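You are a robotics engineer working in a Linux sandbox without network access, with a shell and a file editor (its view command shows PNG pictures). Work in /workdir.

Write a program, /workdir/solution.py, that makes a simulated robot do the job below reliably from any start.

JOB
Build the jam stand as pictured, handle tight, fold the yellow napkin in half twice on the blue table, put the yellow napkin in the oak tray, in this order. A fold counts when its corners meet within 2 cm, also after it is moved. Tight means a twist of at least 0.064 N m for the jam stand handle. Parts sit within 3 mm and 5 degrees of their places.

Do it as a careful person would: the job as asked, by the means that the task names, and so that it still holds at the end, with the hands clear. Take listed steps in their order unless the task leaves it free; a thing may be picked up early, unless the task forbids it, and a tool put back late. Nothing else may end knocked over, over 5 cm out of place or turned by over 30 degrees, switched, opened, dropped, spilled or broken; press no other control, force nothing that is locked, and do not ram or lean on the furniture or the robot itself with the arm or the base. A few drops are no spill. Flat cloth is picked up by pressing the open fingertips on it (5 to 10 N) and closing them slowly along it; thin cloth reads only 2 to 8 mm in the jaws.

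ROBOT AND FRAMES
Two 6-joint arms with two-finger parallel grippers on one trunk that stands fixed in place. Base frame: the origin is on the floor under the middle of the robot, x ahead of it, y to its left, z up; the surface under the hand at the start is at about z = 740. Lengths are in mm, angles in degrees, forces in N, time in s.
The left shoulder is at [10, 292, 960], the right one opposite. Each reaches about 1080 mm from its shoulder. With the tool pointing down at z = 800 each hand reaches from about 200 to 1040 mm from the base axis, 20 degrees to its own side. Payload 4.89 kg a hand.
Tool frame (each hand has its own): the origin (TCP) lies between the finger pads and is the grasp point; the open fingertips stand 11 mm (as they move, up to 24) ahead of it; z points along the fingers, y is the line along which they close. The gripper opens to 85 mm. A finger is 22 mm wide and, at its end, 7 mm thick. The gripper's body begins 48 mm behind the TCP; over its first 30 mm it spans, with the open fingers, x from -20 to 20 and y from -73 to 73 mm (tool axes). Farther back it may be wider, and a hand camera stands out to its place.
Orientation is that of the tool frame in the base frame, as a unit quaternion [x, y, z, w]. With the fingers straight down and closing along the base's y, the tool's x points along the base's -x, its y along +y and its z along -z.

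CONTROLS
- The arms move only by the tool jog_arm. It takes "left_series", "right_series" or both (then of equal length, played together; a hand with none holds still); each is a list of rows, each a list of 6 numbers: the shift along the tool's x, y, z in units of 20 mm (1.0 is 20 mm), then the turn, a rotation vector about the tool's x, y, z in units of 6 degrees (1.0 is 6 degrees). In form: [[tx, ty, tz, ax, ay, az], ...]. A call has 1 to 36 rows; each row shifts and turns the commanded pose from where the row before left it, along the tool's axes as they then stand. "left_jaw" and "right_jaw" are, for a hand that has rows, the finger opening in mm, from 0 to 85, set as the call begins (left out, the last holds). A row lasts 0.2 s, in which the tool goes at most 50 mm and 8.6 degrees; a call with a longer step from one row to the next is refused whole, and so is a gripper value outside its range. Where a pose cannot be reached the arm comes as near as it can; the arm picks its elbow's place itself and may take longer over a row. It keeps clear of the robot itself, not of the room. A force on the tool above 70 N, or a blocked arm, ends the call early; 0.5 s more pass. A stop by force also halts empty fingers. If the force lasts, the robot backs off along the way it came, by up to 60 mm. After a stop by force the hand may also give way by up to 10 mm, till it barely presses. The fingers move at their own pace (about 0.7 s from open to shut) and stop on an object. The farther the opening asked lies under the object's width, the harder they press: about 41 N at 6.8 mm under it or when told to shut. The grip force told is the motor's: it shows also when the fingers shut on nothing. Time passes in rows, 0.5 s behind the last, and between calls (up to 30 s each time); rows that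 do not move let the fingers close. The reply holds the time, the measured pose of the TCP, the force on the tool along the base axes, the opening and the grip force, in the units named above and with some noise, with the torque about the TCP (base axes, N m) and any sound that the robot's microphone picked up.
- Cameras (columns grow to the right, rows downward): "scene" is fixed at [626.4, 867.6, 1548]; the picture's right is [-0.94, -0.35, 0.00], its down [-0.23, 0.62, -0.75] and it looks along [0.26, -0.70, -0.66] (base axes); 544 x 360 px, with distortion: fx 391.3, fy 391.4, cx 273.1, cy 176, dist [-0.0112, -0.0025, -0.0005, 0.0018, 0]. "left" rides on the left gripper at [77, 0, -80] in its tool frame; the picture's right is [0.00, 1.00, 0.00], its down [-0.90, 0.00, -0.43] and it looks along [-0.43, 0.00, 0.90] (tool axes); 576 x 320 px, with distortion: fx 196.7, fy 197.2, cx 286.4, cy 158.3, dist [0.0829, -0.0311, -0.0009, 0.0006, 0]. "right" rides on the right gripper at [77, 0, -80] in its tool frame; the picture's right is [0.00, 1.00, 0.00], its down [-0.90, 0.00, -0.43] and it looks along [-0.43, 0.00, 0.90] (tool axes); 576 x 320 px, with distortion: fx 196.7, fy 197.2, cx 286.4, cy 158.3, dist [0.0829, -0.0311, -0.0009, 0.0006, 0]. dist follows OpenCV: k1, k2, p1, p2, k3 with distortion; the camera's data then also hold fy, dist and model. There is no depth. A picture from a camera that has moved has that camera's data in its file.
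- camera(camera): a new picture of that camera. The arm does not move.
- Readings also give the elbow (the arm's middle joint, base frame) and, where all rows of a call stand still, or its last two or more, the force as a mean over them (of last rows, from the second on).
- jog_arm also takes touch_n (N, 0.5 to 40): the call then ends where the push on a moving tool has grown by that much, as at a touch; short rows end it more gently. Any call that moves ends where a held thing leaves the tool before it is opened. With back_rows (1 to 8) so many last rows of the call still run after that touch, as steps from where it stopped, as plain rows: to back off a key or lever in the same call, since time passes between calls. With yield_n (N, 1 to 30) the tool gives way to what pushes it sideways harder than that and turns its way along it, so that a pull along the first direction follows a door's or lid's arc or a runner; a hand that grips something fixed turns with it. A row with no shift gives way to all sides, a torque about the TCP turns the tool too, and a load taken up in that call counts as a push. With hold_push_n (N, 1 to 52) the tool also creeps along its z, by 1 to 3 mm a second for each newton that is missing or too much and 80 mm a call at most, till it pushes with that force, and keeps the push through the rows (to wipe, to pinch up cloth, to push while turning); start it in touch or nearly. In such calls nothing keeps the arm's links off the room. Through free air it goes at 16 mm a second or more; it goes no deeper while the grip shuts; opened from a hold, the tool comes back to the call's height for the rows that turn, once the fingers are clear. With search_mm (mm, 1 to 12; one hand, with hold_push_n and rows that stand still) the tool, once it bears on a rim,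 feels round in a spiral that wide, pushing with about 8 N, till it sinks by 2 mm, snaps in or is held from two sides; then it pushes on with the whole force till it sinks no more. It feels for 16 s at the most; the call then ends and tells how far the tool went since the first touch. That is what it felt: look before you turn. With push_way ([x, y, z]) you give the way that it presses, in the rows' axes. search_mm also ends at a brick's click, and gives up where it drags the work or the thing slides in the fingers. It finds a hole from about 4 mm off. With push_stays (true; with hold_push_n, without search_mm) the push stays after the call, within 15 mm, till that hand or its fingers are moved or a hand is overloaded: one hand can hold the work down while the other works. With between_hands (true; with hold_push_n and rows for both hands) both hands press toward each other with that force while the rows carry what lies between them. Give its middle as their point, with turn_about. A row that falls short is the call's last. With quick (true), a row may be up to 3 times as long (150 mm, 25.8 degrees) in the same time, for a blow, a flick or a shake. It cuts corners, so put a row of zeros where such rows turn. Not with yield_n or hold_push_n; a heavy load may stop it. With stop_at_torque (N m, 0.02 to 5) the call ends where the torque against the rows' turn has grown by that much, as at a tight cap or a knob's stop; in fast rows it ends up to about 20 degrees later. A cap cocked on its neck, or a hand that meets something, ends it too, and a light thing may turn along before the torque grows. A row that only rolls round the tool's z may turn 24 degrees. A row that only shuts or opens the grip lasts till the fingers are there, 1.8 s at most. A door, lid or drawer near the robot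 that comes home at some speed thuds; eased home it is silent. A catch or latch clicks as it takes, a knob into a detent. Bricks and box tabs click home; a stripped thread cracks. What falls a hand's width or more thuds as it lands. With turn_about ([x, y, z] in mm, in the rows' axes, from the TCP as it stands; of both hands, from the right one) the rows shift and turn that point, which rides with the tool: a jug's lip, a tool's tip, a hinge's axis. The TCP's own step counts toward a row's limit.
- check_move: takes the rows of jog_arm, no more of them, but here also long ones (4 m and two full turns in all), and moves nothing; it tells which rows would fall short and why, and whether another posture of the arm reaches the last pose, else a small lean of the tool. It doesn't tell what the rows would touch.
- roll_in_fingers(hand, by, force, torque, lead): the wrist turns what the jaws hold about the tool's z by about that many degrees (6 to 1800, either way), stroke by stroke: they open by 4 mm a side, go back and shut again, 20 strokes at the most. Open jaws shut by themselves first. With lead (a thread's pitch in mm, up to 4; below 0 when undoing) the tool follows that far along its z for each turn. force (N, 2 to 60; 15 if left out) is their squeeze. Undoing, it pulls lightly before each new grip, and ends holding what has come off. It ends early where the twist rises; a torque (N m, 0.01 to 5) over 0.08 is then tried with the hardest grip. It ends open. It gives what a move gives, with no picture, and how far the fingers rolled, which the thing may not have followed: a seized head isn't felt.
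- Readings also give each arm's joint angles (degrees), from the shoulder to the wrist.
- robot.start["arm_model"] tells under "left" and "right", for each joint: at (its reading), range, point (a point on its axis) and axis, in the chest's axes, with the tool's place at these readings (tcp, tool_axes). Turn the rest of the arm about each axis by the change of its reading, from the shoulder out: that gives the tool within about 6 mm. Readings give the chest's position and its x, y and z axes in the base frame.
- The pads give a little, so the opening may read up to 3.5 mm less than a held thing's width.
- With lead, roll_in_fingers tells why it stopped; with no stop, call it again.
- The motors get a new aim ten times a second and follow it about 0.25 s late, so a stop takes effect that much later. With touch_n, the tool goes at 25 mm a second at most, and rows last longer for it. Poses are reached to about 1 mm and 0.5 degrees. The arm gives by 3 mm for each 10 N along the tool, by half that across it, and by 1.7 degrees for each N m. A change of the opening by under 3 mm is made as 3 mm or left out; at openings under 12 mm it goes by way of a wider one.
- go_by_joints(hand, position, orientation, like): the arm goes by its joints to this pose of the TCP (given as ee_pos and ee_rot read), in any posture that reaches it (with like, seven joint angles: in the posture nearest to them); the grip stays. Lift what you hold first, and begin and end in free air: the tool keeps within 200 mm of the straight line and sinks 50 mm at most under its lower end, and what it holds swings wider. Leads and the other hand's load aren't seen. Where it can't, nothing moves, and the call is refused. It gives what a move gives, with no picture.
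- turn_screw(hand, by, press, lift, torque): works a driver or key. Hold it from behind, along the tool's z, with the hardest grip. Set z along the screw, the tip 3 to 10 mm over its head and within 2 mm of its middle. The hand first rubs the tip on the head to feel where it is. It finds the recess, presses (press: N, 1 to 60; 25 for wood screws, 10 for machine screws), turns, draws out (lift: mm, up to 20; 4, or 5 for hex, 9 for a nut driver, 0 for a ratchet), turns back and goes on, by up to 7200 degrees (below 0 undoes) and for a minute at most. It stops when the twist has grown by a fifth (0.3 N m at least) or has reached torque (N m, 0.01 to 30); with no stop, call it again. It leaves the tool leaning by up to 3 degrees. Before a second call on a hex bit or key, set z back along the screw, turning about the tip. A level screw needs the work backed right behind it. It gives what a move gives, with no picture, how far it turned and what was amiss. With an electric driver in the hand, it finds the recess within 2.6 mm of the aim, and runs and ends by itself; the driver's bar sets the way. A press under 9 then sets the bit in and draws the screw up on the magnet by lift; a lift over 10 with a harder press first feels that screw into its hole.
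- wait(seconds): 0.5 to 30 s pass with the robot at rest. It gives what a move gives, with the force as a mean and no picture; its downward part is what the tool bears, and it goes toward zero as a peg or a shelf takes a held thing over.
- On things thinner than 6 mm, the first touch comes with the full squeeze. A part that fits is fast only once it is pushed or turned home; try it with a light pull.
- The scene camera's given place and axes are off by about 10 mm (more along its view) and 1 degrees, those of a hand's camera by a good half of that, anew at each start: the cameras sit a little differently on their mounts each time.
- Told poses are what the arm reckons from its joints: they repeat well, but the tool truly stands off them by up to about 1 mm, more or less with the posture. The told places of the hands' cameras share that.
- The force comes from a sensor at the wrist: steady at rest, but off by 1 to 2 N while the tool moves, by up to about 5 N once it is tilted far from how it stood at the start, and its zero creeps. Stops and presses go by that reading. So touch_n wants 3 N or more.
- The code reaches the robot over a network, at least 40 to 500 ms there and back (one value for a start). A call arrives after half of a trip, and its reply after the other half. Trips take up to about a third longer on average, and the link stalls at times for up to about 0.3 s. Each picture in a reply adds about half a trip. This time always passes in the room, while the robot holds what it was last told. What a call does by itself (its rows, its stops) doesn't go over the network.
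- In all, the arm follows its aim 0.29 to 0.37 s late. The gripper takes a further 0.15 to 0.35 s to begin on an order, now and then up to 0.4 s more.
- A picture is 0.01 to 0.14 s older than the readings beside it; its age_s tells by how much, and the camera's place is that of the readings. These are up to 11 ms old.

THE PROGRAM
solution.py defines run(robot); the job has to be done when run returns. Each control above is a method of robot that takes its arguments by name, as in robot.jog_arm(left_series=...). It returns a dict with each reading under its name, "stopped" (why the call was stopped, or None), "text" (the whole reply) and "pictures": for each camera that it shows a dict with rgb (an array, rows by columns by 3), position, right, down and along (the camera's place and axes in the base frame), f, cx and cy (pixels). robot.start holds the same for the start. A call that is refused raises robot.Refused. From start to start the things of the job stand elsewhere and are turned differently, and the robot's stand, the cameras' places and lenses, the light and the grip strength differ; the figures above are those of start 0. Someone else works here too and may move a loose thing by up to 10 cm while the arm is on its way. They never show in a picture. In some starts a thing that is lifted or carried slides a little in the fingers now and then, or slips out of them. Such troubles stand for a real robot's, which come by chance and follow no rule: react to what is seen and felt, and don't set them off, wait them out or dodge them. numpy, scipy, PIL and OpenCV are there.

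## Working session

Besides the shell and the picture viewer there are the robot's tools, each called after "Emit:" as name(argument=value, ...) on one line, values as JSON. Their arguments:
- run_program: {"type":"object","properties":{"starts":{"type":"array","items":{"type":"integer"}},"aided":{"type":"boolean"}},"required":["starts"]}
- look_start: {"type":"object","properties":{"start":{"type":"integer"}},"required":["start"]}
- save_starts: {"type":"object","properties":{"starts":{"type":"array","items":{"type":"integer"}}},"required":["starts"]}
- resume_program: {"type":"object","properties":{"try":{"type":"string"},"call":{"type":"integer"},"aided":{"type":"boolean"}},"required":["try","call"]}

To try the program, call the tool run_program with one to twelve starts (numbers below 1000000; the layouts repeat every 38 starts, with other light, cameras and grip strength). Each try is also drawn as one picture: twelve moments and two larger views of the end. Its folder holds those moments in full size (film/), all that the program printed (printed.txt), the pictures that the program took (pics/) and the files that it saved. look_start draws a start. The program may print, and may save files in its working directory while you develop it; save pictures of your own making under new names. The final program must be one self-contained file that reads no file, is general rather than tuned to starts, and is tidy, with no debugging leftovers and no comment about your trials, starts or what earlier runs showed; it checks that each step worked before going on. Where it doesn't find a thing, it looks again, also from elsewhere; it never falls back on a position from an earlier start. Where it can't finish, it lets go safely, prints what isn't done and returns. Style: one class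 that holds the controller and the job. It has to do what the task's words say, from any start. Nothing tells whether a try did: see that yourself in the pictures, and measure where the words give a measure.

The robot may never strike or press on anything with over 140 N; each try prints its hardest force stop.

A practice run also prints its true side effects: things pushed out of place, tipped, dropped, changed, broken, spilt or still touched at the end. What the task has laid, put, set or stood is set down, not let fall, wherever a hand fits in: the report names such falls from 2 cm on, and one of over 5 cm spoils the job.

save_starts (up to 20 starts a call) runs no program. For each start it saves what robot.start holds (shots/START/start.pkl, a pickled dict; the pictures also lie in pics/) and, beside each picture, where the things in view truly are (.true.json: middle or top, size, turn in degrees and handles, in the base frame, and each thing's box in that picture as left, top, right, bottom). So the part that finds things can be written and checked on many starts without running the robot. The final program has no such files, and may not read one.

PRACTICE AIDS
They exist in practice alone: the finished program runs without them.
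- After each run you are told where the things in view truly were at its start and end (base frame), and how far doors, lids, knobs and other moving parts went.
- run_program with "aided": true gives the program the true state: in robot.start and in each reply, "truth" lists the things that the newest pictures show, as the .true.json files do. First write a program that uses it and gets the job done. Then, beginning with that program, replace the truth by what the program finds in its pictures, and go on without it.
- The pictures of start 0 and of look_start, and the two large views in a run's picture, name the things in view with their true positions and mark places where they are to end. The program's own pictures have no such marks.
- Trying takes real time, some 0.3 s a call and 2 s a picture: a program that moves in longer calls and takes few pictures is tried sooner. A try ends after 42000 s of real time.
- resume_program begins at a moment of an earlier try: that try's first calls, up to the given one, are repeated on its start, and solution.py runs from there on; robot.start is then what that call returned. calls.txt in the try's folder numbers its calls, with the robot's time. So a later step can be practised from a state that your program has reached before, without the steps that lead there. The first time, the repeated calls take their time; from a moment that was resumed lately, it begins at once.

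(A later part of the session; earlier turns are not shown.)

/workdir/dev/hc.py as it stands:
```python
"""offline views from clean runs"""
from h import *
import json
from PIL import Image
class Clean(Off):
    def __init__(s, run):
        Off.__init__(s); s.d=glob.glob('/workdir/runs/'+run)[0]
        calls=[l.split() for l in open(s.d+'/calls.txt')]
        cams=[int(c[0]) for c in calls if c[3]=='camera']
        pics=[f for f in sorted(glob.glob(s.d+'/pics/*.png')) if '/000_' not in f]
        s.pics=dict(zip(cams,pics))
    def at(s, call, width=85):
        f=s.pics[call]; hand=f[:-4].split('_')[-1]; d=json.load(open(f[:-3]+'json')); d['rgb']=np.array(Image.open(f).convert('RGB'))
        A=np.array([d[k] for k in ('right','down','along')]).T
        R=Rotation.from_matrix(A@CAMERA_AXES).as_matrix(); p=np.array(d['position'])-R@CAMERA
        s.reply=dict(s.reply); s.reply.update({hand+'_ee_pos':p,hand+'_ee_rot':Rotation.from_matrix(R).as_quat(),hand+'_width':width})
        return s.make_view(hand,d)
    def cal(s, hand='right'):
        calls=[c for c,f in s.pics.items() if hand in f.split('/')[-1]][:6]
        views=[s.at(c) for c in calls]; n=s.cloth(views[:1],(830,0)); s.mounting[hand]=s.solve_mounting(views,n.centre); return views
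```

```bash
cd /workdir; cat src/c_move*; cat dev/build.sh
```

```text
    # ---- Moving ----

    def pose(self, hand):
        return np.array(self.reply[hand + '_ee_pos']), Rotation.from_quat(self.reply[hand + '_ee_rot']).as_matrix()

    def width(self, hand):
        return self.reply[hand + '_width']

    def wrench(self, hand):
        return np.array([self.reply[hand + '_force'], self.reply[hand + '_torque']])

    @staticmethod
    def tip(opening):
        """How far the fingertips stand ahead of the TCP."""
        return np.interp(opening, [0, 20, 40, 60, 85], [24.5, 24, 22.5, 19, 11])

    def by_tips(self, point, R, opening=0):
        """The pose that puts the middle between the fingertips at a point."""
        return np.asarray(point, float) - self.tip(opening) * R[:, 2], R

    def send(self, control, hands, **arguments):
        """Calls a control and notes the poses from which the next rows start: those measured, less the arm's give."""
        try:
            self.reply = control(**arguments)
        except self.robot.Refused as refusal:
            raise self.Hitch(str(refusal))
        pressing = self.reply['stopped'] or 'touch_n' in arguments or 'hold_push_n' in arguments
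        for hand in hands:
            p, R = self.pose(hand)
            load, way = (self.wrench(hand) - self.idle_wrench[hand])[0], p - self.aim[hand][0]
            if not pressing and (np.linalg.norm(load) < 6 or np.linalg.norm(way) > 20):
                self.idle_wrench[hand] = self.wrench(hand)
            force, torque = self.wrench(hand) - self.idle_wrench[hand]
            self.aim[hand] = p - R @ (force @ R * GIVE), turn_by(-TWIST_GIVE * torque) @ R

    def jog(self, rows, jaw, **options):
        """Plays rows. Tells whether a touch that was asked for ended them; any other stop is a hitch."""
        for hand in rows:
            if jaw is not None:
                options[hand + '_jaw'] = jaw
        for first in range(0, max(map(len, rows.values())), 36):
            series = {hand + '_series': rows[hand][first:first + 36] for hand in rows}
            self.send(self.robot.jog_arm, rows, **series, **options)
            stop = self.reply['stopped']
            if stop and 'touch_n' in options and 'changed by as much' in stop:
                return True
            if stop:
                raise self.Hitch(stop)
        return False

    def move(self, ways, jaw=None, step=40.0, pause=0, **options):
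        """Moves hands together along straight lines through their lists of poses, pausing so many rows at each."""
        rows, now = {hand: [] for hand in ways}, dict(self.aim)
        for poses in zip(*ways.values()):
            legs = {}
            for hand, (p, R) in zip(ways, poses):
                start, S = now[hand]
                now[hand] = np.asarray(p, float), S if R is None else R
                legs[hand] = S, now[hand][0] - start, Rotation.from_matrix(S.T @ now[hand][1]).as_rotvec(degrees=True)
            count = 1 + int(max(max(np.linalg.norm(shift) / step, np.linalg.norm(turn) / 8)
                                for _, shift, turn in legs.values()))
            for hand, (S, shift, turn) in legs.items():
                for k in range(count):
                    R = S @ turn_by(turn * k / count)
                    rows[hand].append((np.r_[shift @ R / 20, turn / 6] / count).tolist())
                rows[hand] += [STILL] * pause
        if self.jog({hand: rows[hand] + [STILL] * (not pause) for hand in ways}, jaw, **options):
            return True
        for hand in ways:
            p, R = self.pose(hand)
            if np.linalg.norm(p - now[hand][0]) > 10 or askew(R, now[hand][1]) > 6:
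                raise self.Hitch(f'the {hand} hand did not get to its aim')
        return False

    def go(self, hand, p, R=None, **options):
        return self.move({hand: [(p, R)]}, **options)

    def stay(self, hands, jaw=None, rows=3, **options):
        self.jog({hand: [STILL] * rows for hand in hands}, jaw, **options)

    def joints(self, hand, p, R):
        """The six angles with which an arm takes a pose in its usual posture, or None."""
        model, joints = self.robot.start['arm_model'][hand], [0, 1, 3, 4, 5, 6]
        chest = np.array(self.robot.start['chest axes']).T
        p, R = (p - np.array(self.robot.start['chest position'])) @ chest, chest.T @ R
        home = np.array(model['at'])[joints]
        angles = home + (0, 0, 0, 0, 0, np.degrees(np.arctan2(R[0, 1] + R[1, 0], R[1, 1] - R[0, 0])))
        for _ in range(60):
            turn, shift, points, axes = np.eye(3), np.zeros(3), [], []
            for k, angle in zip(joints, angles - home):
                point, joint = np.array(model['point'][k]), spin(model['axis'][k], angle)
                points.append(turn @ point + shift)
                axes.append(turn @ unit(model['axis'][k]))
                turn, shift = turn @ joint, shift + turn @ (point - joint @ point)
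            tcp, tool = turn @ model['tcp'] + shift, turn @ np.array(model['tool_axes']).T
            error = np.r_[(p - tcp) / 200, Rotation.from_matrix(R @ tool.T).as_rotvec()]
            if abs(error).max() < 2e-3:
                return np.r_[angles[:5], wrap(angles[5], 360)]
            rates = np.vstack([np.cross(axes, tcp - points).T / 200, np.transpose(axes)])
            change = rates.T @ np.linalg.solve(rates @ rates.T + 1e-3 * np.eye(6), error)
            angles += np.degrees(change * min(1, 0.4 / abs(change).max()))
            angles[2] = max(angles[2], 2)
        return None

    def reaches(self, hand, p, R, bend=15):
        """Whether an arm can take a pose with its elbow still bent and its wrist clear of its stops."""
        angles = self.joints(hand, p, R)
        return (angles is not None and angles[2] > bend
                and -60 < angles[3] < 268 and 20 < angles[4] < 160 and abs(angles[5]) < 168)

    def room(self, poses, opening, but=None):
        """For each pose, the least gap between the hand, with what it holds, and the things on the table."""
        half, tip = opening / 2, self.tip(opening)
        finger = [(half + 2, tip - 9, 10), (half + 9, -8, 12), (half + 12, -30, 15), (half / 2 + 32, -55, 20)]
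        wrist = [(0, 0, -68, 20), (0, 0, -100, 42), (0, 0, -135, 45), (0, 0, -190, 45), (80, 0, -95, 30)]
        balls = np.array([(0, side * y, z, radius) for side in (1, -1) for y, z, radius in finger] + wrist)
        if self.held:
            corners = np.vstack(self.held_bodies(np.zeros(3), np.eye(3)))[::3]
            balls = np.vstack([balls, np.c_[corners, np.zeros(len(corners))]])
        posts = [(0, 0, 0, 0)]
        for name, place in self.things():
            if but is None or apart(place, but) > 8:
                for body in SHAPES[name].bodies:
                    low, high = body.min(0), body.max(0)
                    radius = (high - low)[:2].min() / 2
                    posts += [np.r_[shifted(place, np.r_[at, high[2]])[:3], radius]
                              for at in np.linspace(low[:2] + radius, high[:2] - radius, 5)]
        posts = np.array(posts)
        gaps = np.array([p + balls[:, :3] @ R.T for p, R in poses])[:, :, None] - posts[:, :3]
        aside = np.maximum(np.linalg.norm(gaps[..., :2], axis=3) - posts[:, 3], 0)
        return (np.hypot(aside, np.maximum(gaps[..., 2], 0)) - balls[:, 3, None]).min((1, 2))

    def drawn_in(self, hand, p, R, bend):
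        """A position, or a nearer one if that is beyond the arm's reach."""
        nearer = (p - (back, 0, 0) for back in range(0, 120, 12))
        return next((point for point in nearer if self.reaches(hand, point, R, bend)), p)

    def raised(self, hand, p, R, z):
        return p if p[2] >= z else self.drawn_in(hand, np.r_[p[:2], z], R, 10)

    def route(self, p, R, opening):
        """The lowest way of the right hand to a pose that passes everything: up, across or round, and down."""
        start, S = self.aim['right']
        roll, last = self.reply['right_joint angles'][6], self.joints('right', p, R)
        turns = [S, R]
        if last is not None and abs(last[5] - roll) > 140:
            turns.insert(1, rz(last[0] - (roll + last[5]) / 2) @ DOWN)
        blend = Slerp(np.linspace(0, 1, len(turns)), Rotation.from_matrix(turns))(np.linspace(0, 1, 26)).as_matrix()
        last_gap = np.clip(self.room([(p, R)], opening)[0] - 3, 5, 20)
        for z in np.arange(min(start[2], p[2], 1000), 1020, 12):
            a, b = self.raised('right', start, S, z), self.raised('right', p, R, z)
            halfway = self.drawn_in('right', (a + b) / 2, blend[13], 10 + askew(S, R) / 8)
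            for detour in (0, 0.25, -0.25, 0.45, -0.45) if self.held else (0,):
                middle = halfway + detour * np.cross(UP, b - a)
                way = np.linspace([a, middle], [middle, b], 13, axis=1).reshape(-1, 3)
                gaps = np.minimum(last_gap + np.linalg.norm(way - p, axis=1) / 4, 20)
                if (self.room(zip(way, blend), opening) > gaps).all() and (
                        not detour or (middle[:2] > (660, -540)).all() and self.reaches('right', middle, blend[13])):
                    return [(a, S), (middle, blend[13]), (b, R), (p, R)]
        return [(a, S), (halfway, blend[13]), (b, R), (p, R)]

    def travel(self, p, R, jaw=None):
        way = self.route(p, R, max(self.width('right'), jaw or 0))
        self.move({'right': way}, jaw, *((30, 2) if self.held else (40, 1)))

    def overlook(self, hand, point, distance, roll=0):
        """A pose whose camera has a point in the middle of the part of its picture that the fingers leave free."""
        for lean in range(-8, 40, 4):
            R = rx(roll) @ ry(-lean) @ DOWN
            p = np.asarray(point[:3], float) - R @ (CAMERA + distance * ry(-8)[:, 2])
            if self.reaches(hand, p, R, 25):
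                break
        return p, R

    def park(self, hand):
        return [(np.array([580, SIDE[hand] * 330, 1040]), DOWN)]

#!/bin/bash
cd /workdir
if [ "$1" = final ]; then cat src/*.py > solution.py; else cat src/[a-y]_*.py dev/probe.py > solution.py; fi
python -m py_compile solution.py && wc -l solution.py
```

```bash
cd /workdir; cat src/d_find*
```

```text
    # ---- Knowing where things are ----

    def calibrate(self, hand):
        """Finds how a hand's camera truly sits, from six views of the napkin's check."""
        side, other = SIDE[hand], HANDS[hand == 'left']
        self.move({other: self.park(other), hand: [((740, side * 60, 1000), DOWN)]}, jaw=85)
        for _ in range(3):
            views = [self.look(hand)]
            napkin = self.cloth(views, (830, 0))
            if napkin is None:
                self.go(hand, self.aim[hand][0] + (0, side * 150, 0))
                continue
            for offset, yaw, pitch in (((-115, 30, 120), 0, -25), ((-45, 70, 130), 75, -10), ((-85, 90, 180), 75, 15),
                                       ((-105, 50, 120), 0, 15), ((-75, 10, 140), -75, 25)):
                self.go(hand, napkin.centre + np.multiply(offset, (1, side, 1)), rz(-side * yaw) @ ry(pitch) @ DOWN)
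                views.append(self.look(hand))
            self.go(hand, napkin.centre + (-95, side * 60, 260), DOWN)
            error = self.solve_mounting(views, napkin.centre)
            if error is not None:
                self.mounting[hand] = error
                return views
        raise self.Hitch(f'the {hand} camera could not be calibrated on the napkin')

    def things(self):
        """Shapes and places of all parts that are known to be on the table."""
        return [thing for name, places in self.loose.items() for place in places
                for thing in [(name, place)] + self.riding(name, place)]

    def riding(self, name, place):
        return [(rider, shifted(place, offset)) for rider, offset in self.riders.get(name, ())]

    def lacking(self, part):
        """How many parts of a kind are neither known to be in a seat nor to be loose on the table."""
        seated = [name for riders in self.riders.values() for name, _ in riders]
        return PARTS[part] - seated.count(part) - sum(len(self.loose[form]) for form in FORMS[part])

    def held_bodies(self, p, R):
        return [p + (self.held.foot + body @ self.held.axes.T) @ R.T for body in SHAPES[self.held.name].bodies]

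    def refine(self, view, name, guess, **options):
        """Fits a thing in a view, minding whatever may stand in front of it."""
        level = guess[2] + SHAPES[name].level
        others = [(other, place) for other, places in self.loose.items() if other != name for place in places]
        others += [rider for other, place in others + [(name, guess)] for rider in self.riding(other, place)]
        hidden = [body for other, place in others if other != name or apart(place, guess) > 12
                  for body in self.placed(SHAPES[other].bodies, place) if body[:, 2].max() > level + 8]
        if self.held:
            hidden += self.held_bodies(*self.pose('right'))
        guesses = [guess]
        if name.startswith('lying'):
            guesses = [shifted(guess, (slide, 0, 0)) + (0, 0, 0, turn) for turn in (0, 180) for slide in (0, -8, 8)]
        elif name == 'spoon':
            guesses = [guess + (0, 0, 0, turn) for turn in range(0, 360, 45)]
        fits = [self.fit(view, name, start, hidden, **options) for start in guesses]
        place, sight, match = max(fits, key=lambda found: found[2])
        if name in ('lying marmalade', 'lying raspberry'):
            place[3] += 180 * self.foot_first(view, name, place)
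        place[3] = wrap(place[3], SHAPES[name].period or 360)
        return place, sight, match

    def foot_first(self, view, name, place):
        """Whether a lying pot is the other way round: the empty glass above its jam shows by a faint tint."""
        this, other = (self.cover(view, self.placed(SHAPES[name].bodies, place + (0, 0, 0, turn))) & view.free
                       for turn in (0, 180))
        tints = [np.median(np.r_[view.contrasts['tint'][end], 0]) for end in (this & ~other, other & ~this)]
        return tints[1] > tints[0]

    def search(self, view, name, centre, reach):
        """The things of a shape that a view shows clearly: how clearly, the shape and the place."""
        found, least = [], 0.55 if name == 'base' and self.riders['base'] else 1
        for guess, score in self.candidates(view, name, np.asarray(centre), reach):
            place, sight, match = self.refine(view, name, guess)
            if sight > 0.5 * least and match > 0.6 and score * match > 0.45 * least:
                found.append((score * match, name, place))
        return sorted(found, key=lambda thing: -thing[0])

    def note_seated(self, view, carrier, seat):
        """Counts a part as being in a seat of the base or the block if a view shows it there."""
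        name, due = seat[0], shifted(self.loose[carrier][0], seat[1])
        place, sight, match = self.refine(view, name, due, play=(10, 10, 0, 10))
        clear, near = (0.42, 6) if name in ('handle', 'spoon') else (0.68, 4.5)
        if sight > 0.3 and match > clear and apart(place, due) < near:
            self.riders[carrier].append(seat)

    def note_loose(self, part, form, place):
        if self.lacking(part) and all(part not in other or apart(place, at) > 35 for other, at in self.things()):
            self.loose[form].append(place)

    def note_perched(self, view, part):
        """Notes a pot or a lid that has fallen onto the stand. It may lean there, so it is told by its colour alone."""
        base = self.loose['base'][0]
        for place, score in self.candidates(view, part, base, 95, TABLE + RIMS[part]):
            x, y, _ = abs((place - base)[:3] @ rz(base[3]))
            if score > 0.55 and np.hypot(x, max(y - 46, 0)) < 48:
                self.note_loose(part, part, place)

    def find_more(self, view, part, centre):
        """Looks for what is lacking of a kind of part: in its seats, elsewhere on the stand and on the table.

        A pot or a lid only counts as seated where the hand has just set it.
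        """
        for carrier, seats in SEATS.items():
            for seat in seats:
                vacant = seat[0] == part and self.loose[carrier] and seat not in self.riders[carrier]
                if vacant and self.lacking(part) and (part not in RIMS or seat == self.last_set):
                    self.note_seated(view, carrier, seat)
        if part in RIMS and self.tight and not self.last_set and self.loose['base'] and self.lacking(part):
            self.note_perched(view, part)
        found = [thing for form in FORMS[part] if self.lacking(part) for thing in self.search(view, form, centre, 290)]
        for _, form, place in sorted(found, key=lambda thing: -thing[0]):
            self.note_loose(part, form, place)

    def survey(self, first):
        """Looks over the parts, from one lookout after another, until each is found where it now is."""
        for x, y in LOOKOUTS[first:] + LOOKOUTS[:first]:
            self.travel(*self.overlook('right', (x, y, TABLE), 360), jaw=85)
            view = self.look('right')
            for name, places in self.loose.items():
                fits = [(old,) + self.refine(view, name, old) for old in places]
                places[:] = [old if sight < 0.5 else new for old, new, sight, match in fits
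                             if sight < 0.3 or match > 0.55]
            for part in filter(self.lacking, PARTS):
                self.find_more(view, part, (x + 60, y))
            if not any(map(self.lacking, PARTS)):
                return
        raise self.Hitch('not found: ' + ', '.join(filter(self.lacking, PARTS)))

    def confirm(self, name, index=0, view=None):
        """Takes a close look at a loose thing just before acting on it.

        Too little of the base is in sight from close by to follow it, so its place is only checked and corrected.
        """
        old, view = self.loose[name][index], view or self.look('right')
        if name == 'base':
            place, sight, match = self.refine(view, name, old, play=(6, 6, 0, 3), reach=3)
            there = match > 0.62 and apart(place, old) < 4
            place = old + wrap(place - old, 180) * sight / (sight + 0.5)
        else:
            place, sight, match = self.refine(view, name, old)
            there = match > 0.5
        if sight < 0.08 or not there:
            raise self.Hitch(f'the {name} is no longer where it was')
        self.loose[name][index] = place
        return place

    def stance(self, carrier, offset):
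        """Looks straight down on the spoon in a hole: its slant, and the angle by which its bowl is turned."""
        due = shifted(self.loose[carrier][0], offset)
        camera = CAMERA + self.mounting['right'][:3] @ CAMERA_AXES * (1, 1, 0)
        poses = [(due[:3] + 226 * UP - R @ camera, R) for R in (rz(due[3] + yaw) @ DOWN for yaw in (0, 45, 90))]
        for pose in [pose for pose in poses if self.reaches('right', *pose)] or poses[-1:]:
            self.travel(*pose, jaw=85)
            view = self.look('right')
            due = shifted(self.confirm(carrier, view=view), offset)
            place = self.bowl(view, due, 'glow' if carrier == 'base' else 'tint')
            if place is not None:
                break
        else:
            place = due
        turned, lean = wrap(place[3] - due[3], 360), np.degrees(apart(place, due) / SHAPES['spoon'].level)
        return spin(np.cross(UP, (place - due)[:3]), lean) if lean > 2.4 else np.eye(3), turned * (abs(turned) > 3.5)
```

```bash
cd /workdir; cat dev/v46.py; cat dev/v63.py; cat dev/v60.py; ls runs | tail -5; ls runs/057* | head -30
```

```text
import sys,glob,numpy as np
from PIL import Image, ImageDraw
rows=[]
for d in sorted(glob.glob('/workdir/runs/%s_*'%sys.argv[1])):
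    calls=[l.split() for l in open(d+'/calls.txt')]
    cams=[int(c[0]) for c in calls if c[3]=='camera']
    pics=[f for f in sorted(glob.glob(d+'/pics/*.png')) if '/000_' not in f]
    assert len(pics)==len(cams),(len(pics),len(cams))
    for c in calls:
        if c[3]=='go_by_joints':
            k=int(np.searchsorted(cams,int(c[0]))); row=[]
            for i in (k-2,k-1,k,k+1):
                im=Image.open(pics[max(i,0)]).convert('RGB').resize((480,267)); ImageDraw.Draw(im).text((3,255),'%s call %d (recovery at %s)'%(d[-4:],cams[max(i,0)],c[0]),fill=(255,255,0)); row.append(np.array(im))
            rows.append(np.hstack(row))
for n in range(0,len(rows),4): Image.fromarray(np.vstack(rows[n:n+4])).save('/tmp/r%d.png'%(n//4))
print(len(rows))
from h import *
j=Off(); data=pickle.load(open('/tmp/lp.pkl','rb'))
res={}
for tag,name,v,p,t in data:
    v=SimpleNamespace(**v); p=p.copy()
    if (t-p[:2])@rz(p[3])[:2,0]<0: p[3]+=180
    this,other=(j.cover(v,j.placed(SHAPES[name].bodies,p+(0,0,0,a)))&v.free for a in (0,180))
    A,B=this&~other,other&~this
    L=np.log(v.rgb+8); Ls=cv2.GaussianBlur(L,(0,0),0.7)
    g=np.hypot(cv2.Sobel(Ls.mean(2),-1,1,0),cv2.Sobel(Ls.mean(2),-1,0,1))
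    F={'tint':lambda m:np.median((L[...,0]-L[...,2])[m]),'g/b':lambda m:np.median((L[...,1]-L[...,2])[m]),
       'green':lambda m:np.median((2*L[...,1]-L[...,2]-L[...,0])[m]),'g/r':lambda m:np.median((L[...,1]-L[...,0])[m]),
       'green2':lambda m:np.median((L[...,1]-0.55*L[...,2]-0.45*L[...,0])[m]),
       'dark':lambda m:-np.median(L.mean(2)[m]),'grad':lambda m:np.mean(g[m]),'gradmed':lambda m:np.median(g[m])}
    if min(A.sum(),B.sum())<3: continue
    ray=unit(np.r_[p[:2],768]-v.eye); ang=np.degrees(np.arcsin(ray@rz(p[3])[:,0]))
    row={k:f(A)-f(B) for k,f in F.items()}
    for k in row: res.setdefault(k,[]).append(row[k])
    print(tag[-9:],'ang %4.0f'%ang,'px %4d'%min(A.sum(),B.sum()),' '.join('%s %6.3f'%kv for kv in row.items()))
print({k:int((np.array(x)>0).sum()) for k,x in res.items()},len(res['tint']))
from hc import *
c=Clean('057_start3069'); c.cal(); c.riders['base']=[SEATS['base'][0]]
c.loose['base']=[np.array([681,-336,740,-10.])]; c.loose['block']=[np.array([814,-439,740,15.])]
c.loose['lid']=[np.array([901,-289,740,0.]),np.array([938,-411,740,0.])]; c.loose['raspberry']=[np.array([806,-305,740,0.])]
pl=np.array([904,-201,740,-92.]); c.loose['lying marmalade']=[pl]
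c.at(85,76); c.aim['right']=c.pose('right'); c.reply['right_joint angles']=list(np.insert(c.joints('right',*c.pose('right')),2,0))
plan=c.lying_grip('marmalade',pl); print(plan.direct,plan.roll)
def show(way):
    now=c.aim['right']
    for p,R in way:
        for t in np.linspace(0,1,5)[1:]:
            S=Slerp([0,1],Rotation.from_matrix([now[1],R]))(t).as_matrix(); q=now[0]+(p-now[0])*t
            a=c.joints('right',q,S); print(q.round(),S[:,2].round(2),None if a is None else a.round())
        now=(p,R)
show(c.route(plan.point-95*plan.R[:,2],plan.R,76)); print('to park'); show(c.route(*c.park('right')[0],76))
057_start3067
057_start3068
057_start3069
057_start3070
057_start3071
runs/057_start3060:
calls.txt
film
film.png
pics
printed.txt
solution.py

runs/057_start3061:
calls.txt
film
film.png
pics
printed.txt
solution.py

runs/057_start3062:
calls.txt
film
film.png
pics
printed.txt
solution.py

runs/057_start3063:
calls.txt
film
film.png
pics
printed.txt
```

```bash
cd /workdir; cat src/a_head* src/b_vision*
```

```text
"""Builds the jam stand, folds the napkin in half twice and lays it in the tray.

Lengths are in mm, angles in degrees, forces in N. The place of a thing is [x, y, z, yaw],
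with z at its foot. The pose of a hand is (position of the TCP, rotation matrix).
"""
from contextlib import suppress
from types import SimpleNamespace

import cv2
import numpy as np
from scipy.ndimage import gaussian_filter, gaussian_filter1d
from scipy.optimize import least_squares
from scipy.spatial.transform import Rotation, Slerp

TABLE = 740.0
UP = np.array([0.0, 0.0, 1.0])
DOWN = np.diag([-1.0, 1.0, -1.0])
CAMERA = np.array([77.0, 0.0, -80.0])
CAMERA_AXES = np.array([[0.0, 1.0, 0.0], [-0.9, 0.0, -0.43], [-0.43, 0.0, 0.9]])
HANDS = ('left', 'right')
SIDE = {'left': 1, 'right': -1}
STILL = [0.0] * 6
# How far the arm gives: for each N along the tool's axes, and for each N m.
GIVE, TWIST_GIVE = (0.15, 0.15, 0.3), 1.7


def turn_by(vector):
    return Rotation.from_rotvec(vector, degrees=True).as_matrix()


def spin(axis, angle):
    return turn_by(unit(axis) * angle)


def rx(angle):
    return spin((1, 0, 0), angle)


def ry(angle):
    return spin((0, 1, 0), angle)


def rz(angle):
    return spin((0, 0, 1), angle)


def unit(vector):
    return np.asarray(vector, float) / np.linalg.norm(vector, axis=-1, keepdims=True)


def apart(a, b):
    """Level distance between two points or places."""
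    return np.hypot(a[0] - b[0], a[1] - b[1])


def askew(R, S):
    """Angle between two turns."""
    return np.degrees(Rotation.from_matrix(R.T @ S).magnitude())


def wrap(angle, period):
    return (angle + period / 2) % period - period / 2


def perched(place):
    """Whether a loose part stands on the stand and not on the table."""
    return place[2] > TABLE + 10


def shifted(place, offset):
    """The place that lies at an offset in the axes of another one."""
    return np.r_[place[:3] + rz(place[3]) @ offset, place[3]]


def solid(*levels, straight=(0, 0)):
    """Corners of a convex body from (height, radius) levels, round or with straight sides."""
    return np.array([rz(90 * quarter + angle)[:, 0] * radius + (x * straight[0] / 2, y * straight[1] / 2, height)
                     for height, radius in levels
                     for quarter, (x, y) in enumerate(((1, 1), (-1, 1), (-1, -1), (1, -1)))
                     for angle in range(0, 91, 10)])


def shape(bodies, colour, contrast, level, period=0, face=None):
    """A thing to look for: its convex bodies, its colour, the contrast that shows its outline best, the
    height of its widest part, its symmetry in yaw and, if only one face stands out, the bodies of that face."""
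    return SimpleNamespace(bodies=bodies, colour=colour, contrast=contrast, level=level, period=period,
                           face=face or bodies)


def lying(middle, slope, height, grip, width, pitch):
    """How a part lies: where its middle is from its foot, the slope and the height of its axis. And how it is
    taken to be stood up: how far from its foot, its width there, and the angle between it and the fingers."""
    return SimpleNamespace(middle=middle, slope=slope, height=height, grip=grip, width=width, pitch=pitch)


def laid(bodies, name):
    """The bodies of a part that lies along x, with its middle at the origin and its foot toward -x."""
    part = LYING[name]
    return [(body - part.middle * UP) @ ry(90 - part.slope).T + part.height * UP for body in bodies]


# The parts and their number. The base is long in y, the spoon block in x.
PARTS = {'base': 1, 'block': 1, 'handle': 1, 'marmalade': 1, 'raspberry': 1, 'lid': 2, 'spoon': 2}
BASE_TOP, RECESS_FLOOR, HOLE_FLOOR, STUD, THREAD = 22, 13, 6, 9, 3
RECESS_AT, HOLE_AT, BLOCK_HOLE_AT, POT_HEIGHT, LID_HEIGHT, LID_PLUG, KNOB_AT = 53, 32, 26, 60, 29, 6, 111
HANDLE = [solid((0, 8), (11, 8), (18, 5)), solid((18, 5), (93, 5)), solid((93, 5), (99, 14), (112, 14), (116, 9))]
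OVAL = solid(*[(99 - 17 * np.cos(angle), 12.2 * np.sin(angle)) for angle in np.linspace(0, np.pi, 9)])
SPOON = [solid((0, 4.5), (45, 6), (64, 5.8), (84, 3.7)), np.c_[0.6 * np.maximum(OVAL[:, 0], 0) - 3.6, OVAL[:, 1:]]]
POT, JAM = [solid((0, 28), (POT_HEIGHT, 28))], [solid((4, 24), (44, 24))]
LID = [solid((LID_PLUG, 28), (9, 28)), solid((0, 9), (27, 9), (LID_HEIGHT, 6))]

# The seats of the parts, those of the base in the order of the leaflet, and how deep they are.
SEATS = {'base': [('handle', (0, 0, BASE_TOP)),
                  ('marmalade', (0, RECESS_AT, RECESS_FLOOR)),
                  ('raspberry', (0, -RECESS_AT, RECESS_FLOOR)),
                  ('lid', (0, RECESS_AT, RECESS_FLOOR + POT_HEIGHT - LID_PLUG)),
                  ('lid', (0, -RECESS_AT, RECESS_FLOOR + POT_HEIGHT - LID_PLUG)),
                  ('spoon', (HOLE_AT, 0, HOLE_FLOOR)),
                  ('spoon', (-HOLE_AT, 0, HOLE_FLOOR))],
         'block': [('spoon', (-BLOCK_HOLE_AT, 0, HOLE_FLOOR)),
                   ('spoon', (BLOCK_HOLE_AT, 0, HOLE_FLOOR))]}
DEPTHS = {'handle': STUD - THREAD, 'marmalade': BASE_TOP - RECESS_FLOOR, 'raspberry': BASE_TOP - RECESS_FLOOR,
          'lid': LID_PLUG, 'spoon': BASE_TOP - HOLE_FLOOR}
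# The heights at which parts stand that have missed their seats.
RIMS = {'marmalade': BASE_TOP, 'raspberry': BASE_TOP, 'lid': RECESS_FLOOR + POT_HEIGHT}

# How standing parts are taken: height of the grip, opening before it, width in the jaws.
GRIPS = {'marmalade': (57, 72, 56), 'raspberry': (57, 72, 56), 'lid': (39, 35, 17.6), 'spoon': (106, 40, 23.7)}
LYING = {'handle': lying(58, 3.4, 11.3, 70, 9.7, 72), 'spoon': lying(58, 0, 6, 60, 11.7, 72),
         'marmalade': lying(24, 0, 28, 38, 56, 45), 'raspberry': lying(24, 0, 28, 38, 56, 45)}

SHAPES = {
    'base': shape([solid((2, 45), (4, 47), (19, 47), (BASE_TOP, 45), straight=(0, 92))], 'walnut', 'dark', 22, 180),
    'block': shape([solid((0, 1), (22, 1), straight=(98, 38))], 'ash', 'tint', 22, 180),
    'handle': shape(HANDLE, 'steel', 'odd', 112),
    'marmalade': shape(POT, 'marmalade', 'red glow', 44, face=[solid((44, 24))]),
    'raspberry': shape(POT, 'raspberry', 'red glow', 44, face=[solid((44, 24))]),
    'lid': shape(LID, 'beech', 'glow', 9),
    'spoon': shape(SPOON, 'beech', 'glow', 99, 180),
    'lying handle': shape(laid(HANDLE, 'handle'), 'steel', 'odd', 11, 360),
    'lying marmalade': shape(laid(POT, 'marmalade'), 'marmalade', 'red', 28, 360, laid(JAM, 'marmalade')),
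    'lying raspberry': shape(laid(POT, 'raspberry'), 'raspberry', 'red', 28, 360, laid(JAM, 'raspberry')),
    'lying spoon': shape(laid(SPOON, 'spoon'), 'beech', 'tint', 6, 360),
    'tray': shape([solid((0, 18), (35, 22), straight=(216, 216))], 'oak', 'tint', 35, 90),
}
# The shapes in which each part may be found loose on the table.
FORMS = {part: [part] * (part not in ('handle', 'spoon')) + ['lying ' + part] * (part in LYING) for part in PARTS}

# The napkin is pinched with this opening, so far inside its hem, which takes up so much of its length.
PINCH, PINCH_INSET, GATHER = 42, 9, 16
# Its corners are laid so far over the table's edge. There all layers are taken, so far from the hem and from the table.
OVERHANG, INSET, EDGE_GAP = 16, 15, 2.5

# Spots of the table over which the right hand looks for the parts.
LOOKOUTS = [(745, -340), (900, -400), (720, -500), (900, -200), (680, -200), (780, -40)]


class Job:
    """The controller of both arms and the job that they do."""

    class Hitch(Exception):
        """A step did not go as it should."""

    def __init__(self, robot):
        self.robot = robot
        self.reply = robot.start
        self.aim = {hand: self.pose(hand) for hand in HANDS}
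        self.idle_wrench = {hand: self.wrench(hand) for hand in HANDS}
        self.mounting = {hand: np.zeros(6) for hand in HANDS}
        self.blue = {}
        self.loose = {form: [] for forms in FORMS.values() for form in forms}
        self.riders = {'base': [], 'block': list(SEATS['block'])}
        self.held = None
        self.last_set = None
        self.tight = False
        self.napkin = None
        self.table_edge = None
        self.crest = None

    # ---- Seeing ----

    def look(self, hand):
        return self.make_view(hand, self.robot.camera(camera=hand)['pictures'][hand])

    def make_view(self, hand, picture):
        """A picture with its camera, the pixels not hidden by the fingers and its colour classes."""
        view = SimpleNamespace(
            rgb=picture['rgb'].astype(np.float32), lens=picture['dist'],
            focal=np.array([picture['f'], picture['fy']]), centre=np.array([picture['cx'], picture['cy']]),
            told=(np.array(picture['position']), np.array([picture[k] for k in ('right', 'down', 'along')]).T))
        self.mount(view, self.mounting[hand])
        view.free = ~self.cover(view, self.fingers(hand))
        self.classify(hand, view)
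        return view

    def fingers(self, hand):
        """Convex bodies round the fingers of a hand as they now stand."""
        p, R = self.pose(hand)
        half, tip = self.width(hand) / 2, self.tip(self.width(hand))
        pad = [(14, half - 3, tip + 4), (14, half + 12, tip + 4), (16, half - 4, tip - 45), (16, half + 22, tip - 45)]
        links = [(18, half - 4, tip - 38), (18, half + 26, tip - 30), (22, 0, -52), (22, half + 42, -42)]
        return [p + np.array([(edge * x, side * y, z) for x, y, z in corners for edge in (1, -1)]) @ R.T
                for corners in (pad, links) for side in (1, -1)]

    def classify(self, hand, view):
        """Sorts the pixels by their colour against that of the blue table, allowing for red lost by overexposure."""
        smooth = cv2.GaussianBlur(view.rgb, (0, 0), 0.7)
        logs, clipped = np.log(smooth + 8), smooth > 248
        tones = np.dstack([logs[..., 0] - logs[..., 2], logs[..., 0] - logs[..., 1], logs.mean(2)])
        view.blank = clipped[..., 0] & clipped[..., 2]
        if hand not in self.blue:
            found, seen = self.sample(view, tones, self.grid(view.eye, 450, TABLE, 8), view.free & ~clipped[..., 2])
            found = found[seen & (found[..., 0] > -0.7)]
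            self.blue[hand] = np.median(found[found[:, 0] < np.percentile(found[:, 0], 8) + 0.12], 0)
        blue = self.blue[hand]
        warm, red, light = np.moveaxis(tones - blue, 2, 0)
        r, g, b = np.moveaxis((view.rgb + 8) * np.float32(np.exp([-blue[0], blue[1] - blue[0], 0])), 2, 0)
        scale, tint = np.float32(np.exp(blue[2])), np.tanh(np.log(r / b) / 0.6)
        around = (np.float32(cv2.medianBlur(np.uint8(tint * 120 + 128), 61)) - 128) / 120
        view.contrasts = {'tint': tint, 'odd': np.tanh((tint - around) / 0.22), 'glow': (r - b) / scale,
                          'dark': -b / scale, 'red': np.log(r / g), 'red glow': (r - g) / scale}
        lost = clipped[..., 0] * np.maximum((warm - red) / 0.54 - warm, 0)
        plain, restored = self.colours(warm, red, light), self.colours(warm + lost, red + lost, light)
        view.colours = {name: np.float32(plain[name] | restored[name]) for name in plain}

    @staticmethod
    def colours(warm, red, light):
        """Masks of the materials, from the logs of red over blue, of red over green and of the brightness."""
        return {
            'table': abs(warm) < 0.25,
            'steel': (warm > 0.1) & (warm < 0.36) & (light > -0.6),
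            'walnut': (warm > 0.36) & (warm < 1) & (red > 0.52 * warm) & (red < 0.8 * warm) & (light < 0.25),
            'marmalade': ((warm > 1.2) & (red > 0.55) & (red < 0.62 * warm)
                          | (warm > 0.5) & (red > 0.55 * warm) & (red < 0.8 * warm) & (light > 0.05)),
            'raspberry': (warm > 0.3) & (red > 0.82 * warm),
            'beech': (warm > 0.62) & (warm < 1.02) & (abs(red - 0.46 * warm) < 0.045),
            'ash': (warm > 0.42) & (warm < 0.95) & (abs(red - 0.47 * warm) < 0.045),
            'oak': (warm > 0.72) & (warm < 1.3) & (abs(red - 0.435 * warm) < 0.055),
            'yellow': (warm > 0.8) & (red < 0.16 + 0.2 * warm),
            'cloth': (warm > 0.33) & (red < 0.16 + 0.2 * warm) & (light > -0.6)}

    @staticmethod
    def mount(view, error):
        """Places the camera of a view, given the shift and turn by which it is off its told place."""
        view.eye = view.told[0] + view.told[1] @ error[:3]
        view.axes = view.told[1] @ turn_by(error[3:])

    @staticmethod
    def project(view, points):
        """Pixels of points in the base frame; far outside the picture where they can't be in it."""
        local = (points - view.eye) @ view.axes
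        x, y = np.moveaxis(local[..., :2] / np.maximum(local[..., 2:], 1), -1, 0)
        k1, k2, p1, p2, k3 = view.lens
        r = np.minimum(x * x + y * y, 2.8)
        gain = 1 + r * (k1 + r * (k2 + r * k3))
        bent = np.stack([x * gain + 2 * p1 * x * y + p2 * (r + 2 * x * x),
                         y * gain + 2 * p2 * x * y + p1 * (r + 2 * y * y)], -1)
        return np.clip(bent * view.focal + view.centre, -9999, 9999).astype(np.float32)

    def cover(self, view, bodies):
        """The pixels that convex bodies cover."""
        mask = np.zeros(view.rgb.shape[:2], np.uint8)
        for body in bodies:
            cv2.fillConvexPoly(mask, cv2.convexHull(np.int32(self.project(view, body) * 8)), 1, shift=3)
        return mask > 0

    def sample(self, view, image, points, free=None):
        """Values of an image at a table of points, and which of these are in sight."""
        pixels = self.project(view, points)
        free = view.free if free is None else free
        return (cv2.remap(image, pixels, None, cv2.INTER_LINEAR, borderMode=cv2.BORDER_REPLICATE),
                cv2.remap(np.uint8(free), pixels, None, cv2.INTER_NEAREST) > 0)

    @staticmethod
    def grid(centre, half, z, step):
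        steps = np.arange(-half, half + step / 2, step)
        x, y = np.meshgrid(centre[0] + steps, centre[1] + steps, indexing='ij')
        return np.dstack([x, y, np.full_like(x, z)])

    @staticmethod
    def placed(bodies, place):
        return [body @ rz(place[3]).T + place[:3] for body in bodies]

    def outline(self, view, bodies):
        """Points all round the silhouettes of convex bodies, with their outward normals."""
        points, normals = [], []
        for body in bodies:
            local = (body - view.eye) @ view.axes
            flat = np.float32(local[:, :2] / local[:, 2:] * view.focal)
            hull = cv2.convexHull(flat, returnPoints=False)[:, 0]
            hull = np.r_[hull, hull[0]]
            run = np.r_[0, np.cumsum(np.linalg.norm(np.diff(flat[hull], axis=0), axis=1))]
            stops = np.arange(1, run[-1], max(2, run[-1] / 200))
            before, at, after = (np.transpose([np.interp(stops + d, run, c) for c in body[hull].T]) for d in (-1, 0, 1))
            normal = unit(np.cross(after - before, at - view.eye))
            points.append(at)
            normals.append(normal * np.sign(((at - body.mean(0)) * normal).sum(1))[:, None])
        return np.vstack(points), np.vstack(normals)

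    def fit(self, view, name, guess, hidden=(), play=(20, 20, 0, 20), reach=7):
        """Moves a shape onto the edges in a view.

        hidden: bodies that may stand in front of it. play: how far each number of the guess may be off.
        Returns the place, the share of the outline that is in sight, and the share of that on an edge.
        """
        kind, place, grow = SHAPES[name], np.array(guess, float), 0.0
        free = view.free & (cv2.dilate(np.uint8(self.cover(view, hidden)), np.ones((5, 5), np.uint8)) == 0)
        image = view.contrasts[kind.contrast]
        stiff = 4 / np.maximum(np.r_[np.multiply(play, (1, 1, 1, kind.period > 0)), 1], 1e-3) ** 2
        for span in (reach, reach / 2 + 1, 3, 2.5):
            bodies = self.placed(kind.face, place)
            if ((np.vstack(bodies) - view.eye) @ view.axes[:, 2]).min() < 20:
                return place, 0.0, 0.0
            points, normals = self.outline(view, bodies)
            pixel = np.linalg.norm(points - view.eye, axis=1).mean() / view.focal[0]
            margin, count = 10, int(4 * span / pixel) + 1
            offsets = np.arange(-count - margin, count + margin + 1) * pixel / 4 + grow
            values, seen = self.sample(view, image, points[:, None] + offsets[:, None] * normals[:, None], free)
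            outer = self.sample(view, image, (points + 2 * pixel * normals)[None], ~self.cover(view, bodies))[1][0]
            inner = ~outer & self.sample(view, image, points[None], np.ones_like(free))[1][0]
            seen = seen.all(1) & outer
            sight = seen.sum() / max((~inner).sum(), 1)
            if seen.sum() < 12:
                return place, 0.0, 0.0
            fall = -gaussian_filter1d(values[seen], 3, axis=1, order=1)[:, margin:-margin]
            best, sharp = fall.argmax(1), fall.max(1)
            real = (best > 0) & (best < 2 * count) & (sharp > max(0.25 * np.median(sharp), 0.006))
            if real.sum() < 10:
                return place, sight, 0.0
            off, normals, arms = offsets[margin + best[real]], normals[seen][real], points[seen][real] - place[:3]
            rates = np.c_[normals, np.radians(np.cross(arms, normals)[:, 2]), np.ones(len(off))]
            weights = np.ones(len(off))
            for k in range(8):
                change = np.linalg.solve(rates.T * weights @ rates + np.diag(stiff),
                                         rates.T * weights @ off - stiff * np.r_[place - guess, 0])
                miss = off - rates @ change
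                weights = 1 / (1 + (miss / max(0.4 * pixel, span / 2 ** k)) ** 2)
            place, grow = place + change[:4], np.clip(change[4], -2, 2)
        return place, sight, (abs(miss + change[4] - grow) < max(0.8, 0.8 * pixel)).sum() / seen.sum()

    def candidates(self, view, name, centre, reach, z=TABLE):
        """Rough places, with scores, where a patch of a thing's colour has its form."""
        kind = SHAPES[name]
        size = np.linalg.norm(np.vstack(kind.face)[:, :2], axis=1).max()
        step = max(2.0, size / 40)
        half = int((size + 12) / step) + 1
        points = self.grid(centre, reach + size, z + kind.level, step)
        own, seen = self.sample(view, view.colours[kind.colour], points)
        seen = np.float32(seen)
        rim = cv2.getStructuringElement(cv2.MORPH_ELLIPSE, (2 * int(max(10 / step, 3)) + 1,) * 2)
        yaws, scores = np.arange(0, max(kind.period, 1), 6), []

        def share(kernel):
            total, count = (cv2.filter2D(image, -1, kernel / kernel.sum(), borderType=cv2.BORDER_CONSTANT)
                            for image in (own * seen, seen))
            return total / np.maximum(count, 0.7)

        for yaw in yaws:
            inside = np.zeros((2 * half + 1,) * 2, np.uint8)
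            for body in self.placed(kind.face, np.array([0, 0, 0, yaw])):
                cv2.fillConvexPoly(inside, cv2.convexHull(np.int32((body[:, 1::-1] / step + half) * 8)), 1, shift=3)
            scores.append(share(inside) - share(cv2.dilate(inside, rim) - inside))
        score, turn, found = np.max(scores, 0), yaws[np.argmax(scores, 0)], []
        score[abs(points[..., :2] - centre[:2]).max(2) > reach] = 0
        while score.max() > 0.27 and len(found) < 4:
            at = np.unravel_index(score.argmax(), score.shape)
            found.append((np.r_[points[at], turn[at]] - [0, 0, kind.level, 0], score[at]))
            score[np.linalg.norm(points - points[at], axis=2) < min(1.5 * size, 60)] = 0
        return found

    def bowl(self, view, due, contrast):
        """The place of a spoon's bowl straight below the camera, or None if that is unclear.

        The two ends of its patch give its line, the bulge between them tells its back from its hollow.
        """
        points = self.grid(due, 30, due[2] + SHAPES['spoon'].level, 0.25)
        image = cv2.GaussianBlur(self.sample(view, view.contrasts[contrast], points)[0], (0, 0), 2)
        near = np.linalg.norm(points[..., :2] - due[:2], axis=2) < 14
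        peak, found = np.unravel_index((cv2.GaussianBlur(image, (0, 0), 8) * near).argmax(), image.shape), []
        for level in np.linspace(np.median(image[near]), image[peak], 30, endpoint=False):
            labels = cv2.connectedComponents(np.uint8(image >= level))[1]
            patch = points[labels == labels[peak]][:, :2]
            across, along = (patch @ np.linalg.eigh(np.cov(patch.T, bias=True))[1]).T
            ends = along.min(), along.max()
            if 21 < np.ptp(along) < 28 and np.ptp(across) < 16:
                a, b = (patch[abs(along - end) < 6].mean(0) for end in ends)
                yaw = due[3] + wrap(np.degrees(np.arctan2(a[0] - b[0], b[1] - a[1])) - due[3], 180)
                bulge = patch.mean(0) - np.mean([patch[abs(along - end) < 3].mean(0) for end in ends], 0)
                found.append(np.r_[(a + b) / 2, due[2], yaw + 180 * (bulge @ rz(yaw)[:2, 0] < -0.25)])
        return found[len(found) // 2] if found else None

    def from_above(self, views, colour, points):
        """For points on a level, the share of the views that see a colour there, and how many see them."""
        votes, count = np.zeros((2,) + points.shape[:2])
        for view in views:
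            values, seen = self.sample(view, view.colours[colour], points, view.free & ~view.blank)
            seen &= np.linalg.norm(points - view.eye, axis=2) < 2.2 * (view.eye[2] - points[..., 2])
            votes += values * seen
            count += seen
        return votes / np.maximum(count, 1), count

    def cloth(self, views, centre, z=TABLE + 2):
        """The napkin as it lies: the points that it covers, the rectangle round them, and if it is all in sight."""
        points = self.grid(centre, 420, z, 1.5)
        share, count = self.from_above(views, 'cloth', points)
        mask = np.uint8((share > 0.5) & (points[..., 0] > (self.table_edge or 0)))
        narrow, wide = (cv2.morphologyEx(mask, cv2.MORPH_CLOSE, np.ones((size, size), np.uint8)) for size in (3, 17))
        mask = narrow | wide & (cv2.dilate(np.uint8(count == 0), np.ones((5, 5), np.uint8)))
        labels = cv2.connectedComponents(cv2.morphologyEx(mask, cv2.MORPH_OPEN, np.ones((5, 5), np.uint8)))[1]
        yellow = np.bincount(labels.ravel(), (self.from_above(views, 'yellow', points)[0] * (labels > 0)).ravel())
        if yellow.max() < 300:
            return None
        mask = labels == yellow.argmax()
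        border = (cv2.dilate(np.uint8(mask), np.ones((5, 5), np.uint8)) > 0) & ~mask
        covered = points[mask][:, :2]
        yaws = wrap(cv2.minAreaRect(np.float32(covered))[2], 90) + np.arange(-1, 1, 0.1)
        boxes = [(yaw, *np.percentile(covered @ rz(yaw)[:2, :2], [0.2, 99.8], axis=0)) for yaw in yaws]
        yaw, low, high = min(boxes, key=lambda box: (box[2] - box[1]).sum())
        return SimpleNamespace(points=covered, centre=rz(yaw) @ np.r_[(low + high) / 2, z], yaw=yaw,
                               size=(high - low) / 0.996, whole=(count[border] > 0).mean() > 0.97)

    def sightings(self, views, centre, z, search):
        """Directions, in each camera's axes, toward patches of the napkin's check that three views or more show."""
        points, half, tops, rows = self.grid(centre, 220, z, 1.0), 20, [], []
        for view in views:
            top, seen = self.sample(view, np.log((view.rgb[..., 2] + 20) / (view.rgb[..., 0] + 20)), points)
            rays = points - view.eye
            seen &= (rays @ view.axes[:, 2]) * np.linalg.norm(rays, axis=2) / -rays[..., 2] < 520
            tops.append((cv2.GaussianBlur(top, (0, 0), 1.5), seen))
        for i, j in np.mgrid[33:408:24, 33:408:24].reshape(2, -1).T:
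            wide = np.s_[i - half - search:i + half + search + 1, j - half - search:j + half + search + 1]
            showing = [k for k, (_, seen) in enumerate(tops) if seen[wide].all()]
            if len(showing) < 3:
                continue
            patch, row = tops[showing[0]][0][i - half:i + half + 1, j - half:j + half + 1], np.zeros((len(views), 3))
            if patch.std() < 0.08:
                continue
            for k in showing:
                score = cv2.matchTemplate(tops[k][0][wide], patch, cv2.TM_CCOEFF_NORMED)
                a, b = np.unravel_index(score.argmax(), score.shape)
                if score[a, b] > 0.8 and min(a, b) > 0 and max(a, b) < 2 * search:
                    fine = [(c[0] - c[2]) / (2 * (c[0] - 2 * c[1] + c[2]))
                            for c in (score[a - 1:a + 2, b], score[a, b - 1:b + 2])]
                    point = points[i, j] + np.r_[np.add((a, b), fine) - search, 0]
                    row[k] = unit((point - views[k].eye) @ views[k].axes)
            if row.any(1).sum() >= 3:
                rows.append(row)
        return np.array(rows)

    def solve_mounting(self, views, centre):
        """The camera's error at which the sightings of all views meet, or None if they don't."""
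        def misses(error):
            for view in views:
                self.mount(view, error)
            eyes = np.array([view.eye for view in views])
            rays = np.einsum('kab,nkb->nka', np.array([view.axes for view in views]), sightings)
            across = (np.eye(3) - rays[..., None] * rays[..., None, :]) * used[..., None, None]
            meet = np.linalg.solve(across.sum(1), np.einsum('nkab,kb->na', across, eyes)[..., None])[..., 0]
            return np.einsum('nkab,nkb->nka', across, meet[:, None] - eyes)[used], np.median(meet[:, 2])

        def dissent(error):
            for view in views:
                self.mount(view, error)
            share, count = self.from_above(views, 'cloth', self.grid(centre, 260, z, 6))
            return (share * (1 - share) * count).sum()

        z, tilts = TABLE + 1, np.arange(-3.75, 4, 0.75)
        error = min((np.array([0, 0, 0, a, b, 0]) for a in tilts for b in tilts), key=dissent)
        dissent(error)
        for search in (13, 5, 3):
            sightings = self.sightings(views, centre, z, search)
            if len(sightings) < 15:
                return None
            used = sightings.any(2)
            error = least_squares(lambda e: np.r_[misses(e)[0].ravel(), e / [6, 6, 6, 0.6, 0.6, 0.6]],
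                                  error, loss='soft_l1', f_scale=0.5).x
            miss, z = misses(error)
        return error if np.median(np.linalg.norm(miss, axis=1)) < 0.4 and abs(z - TABLE) < 5 else None
```

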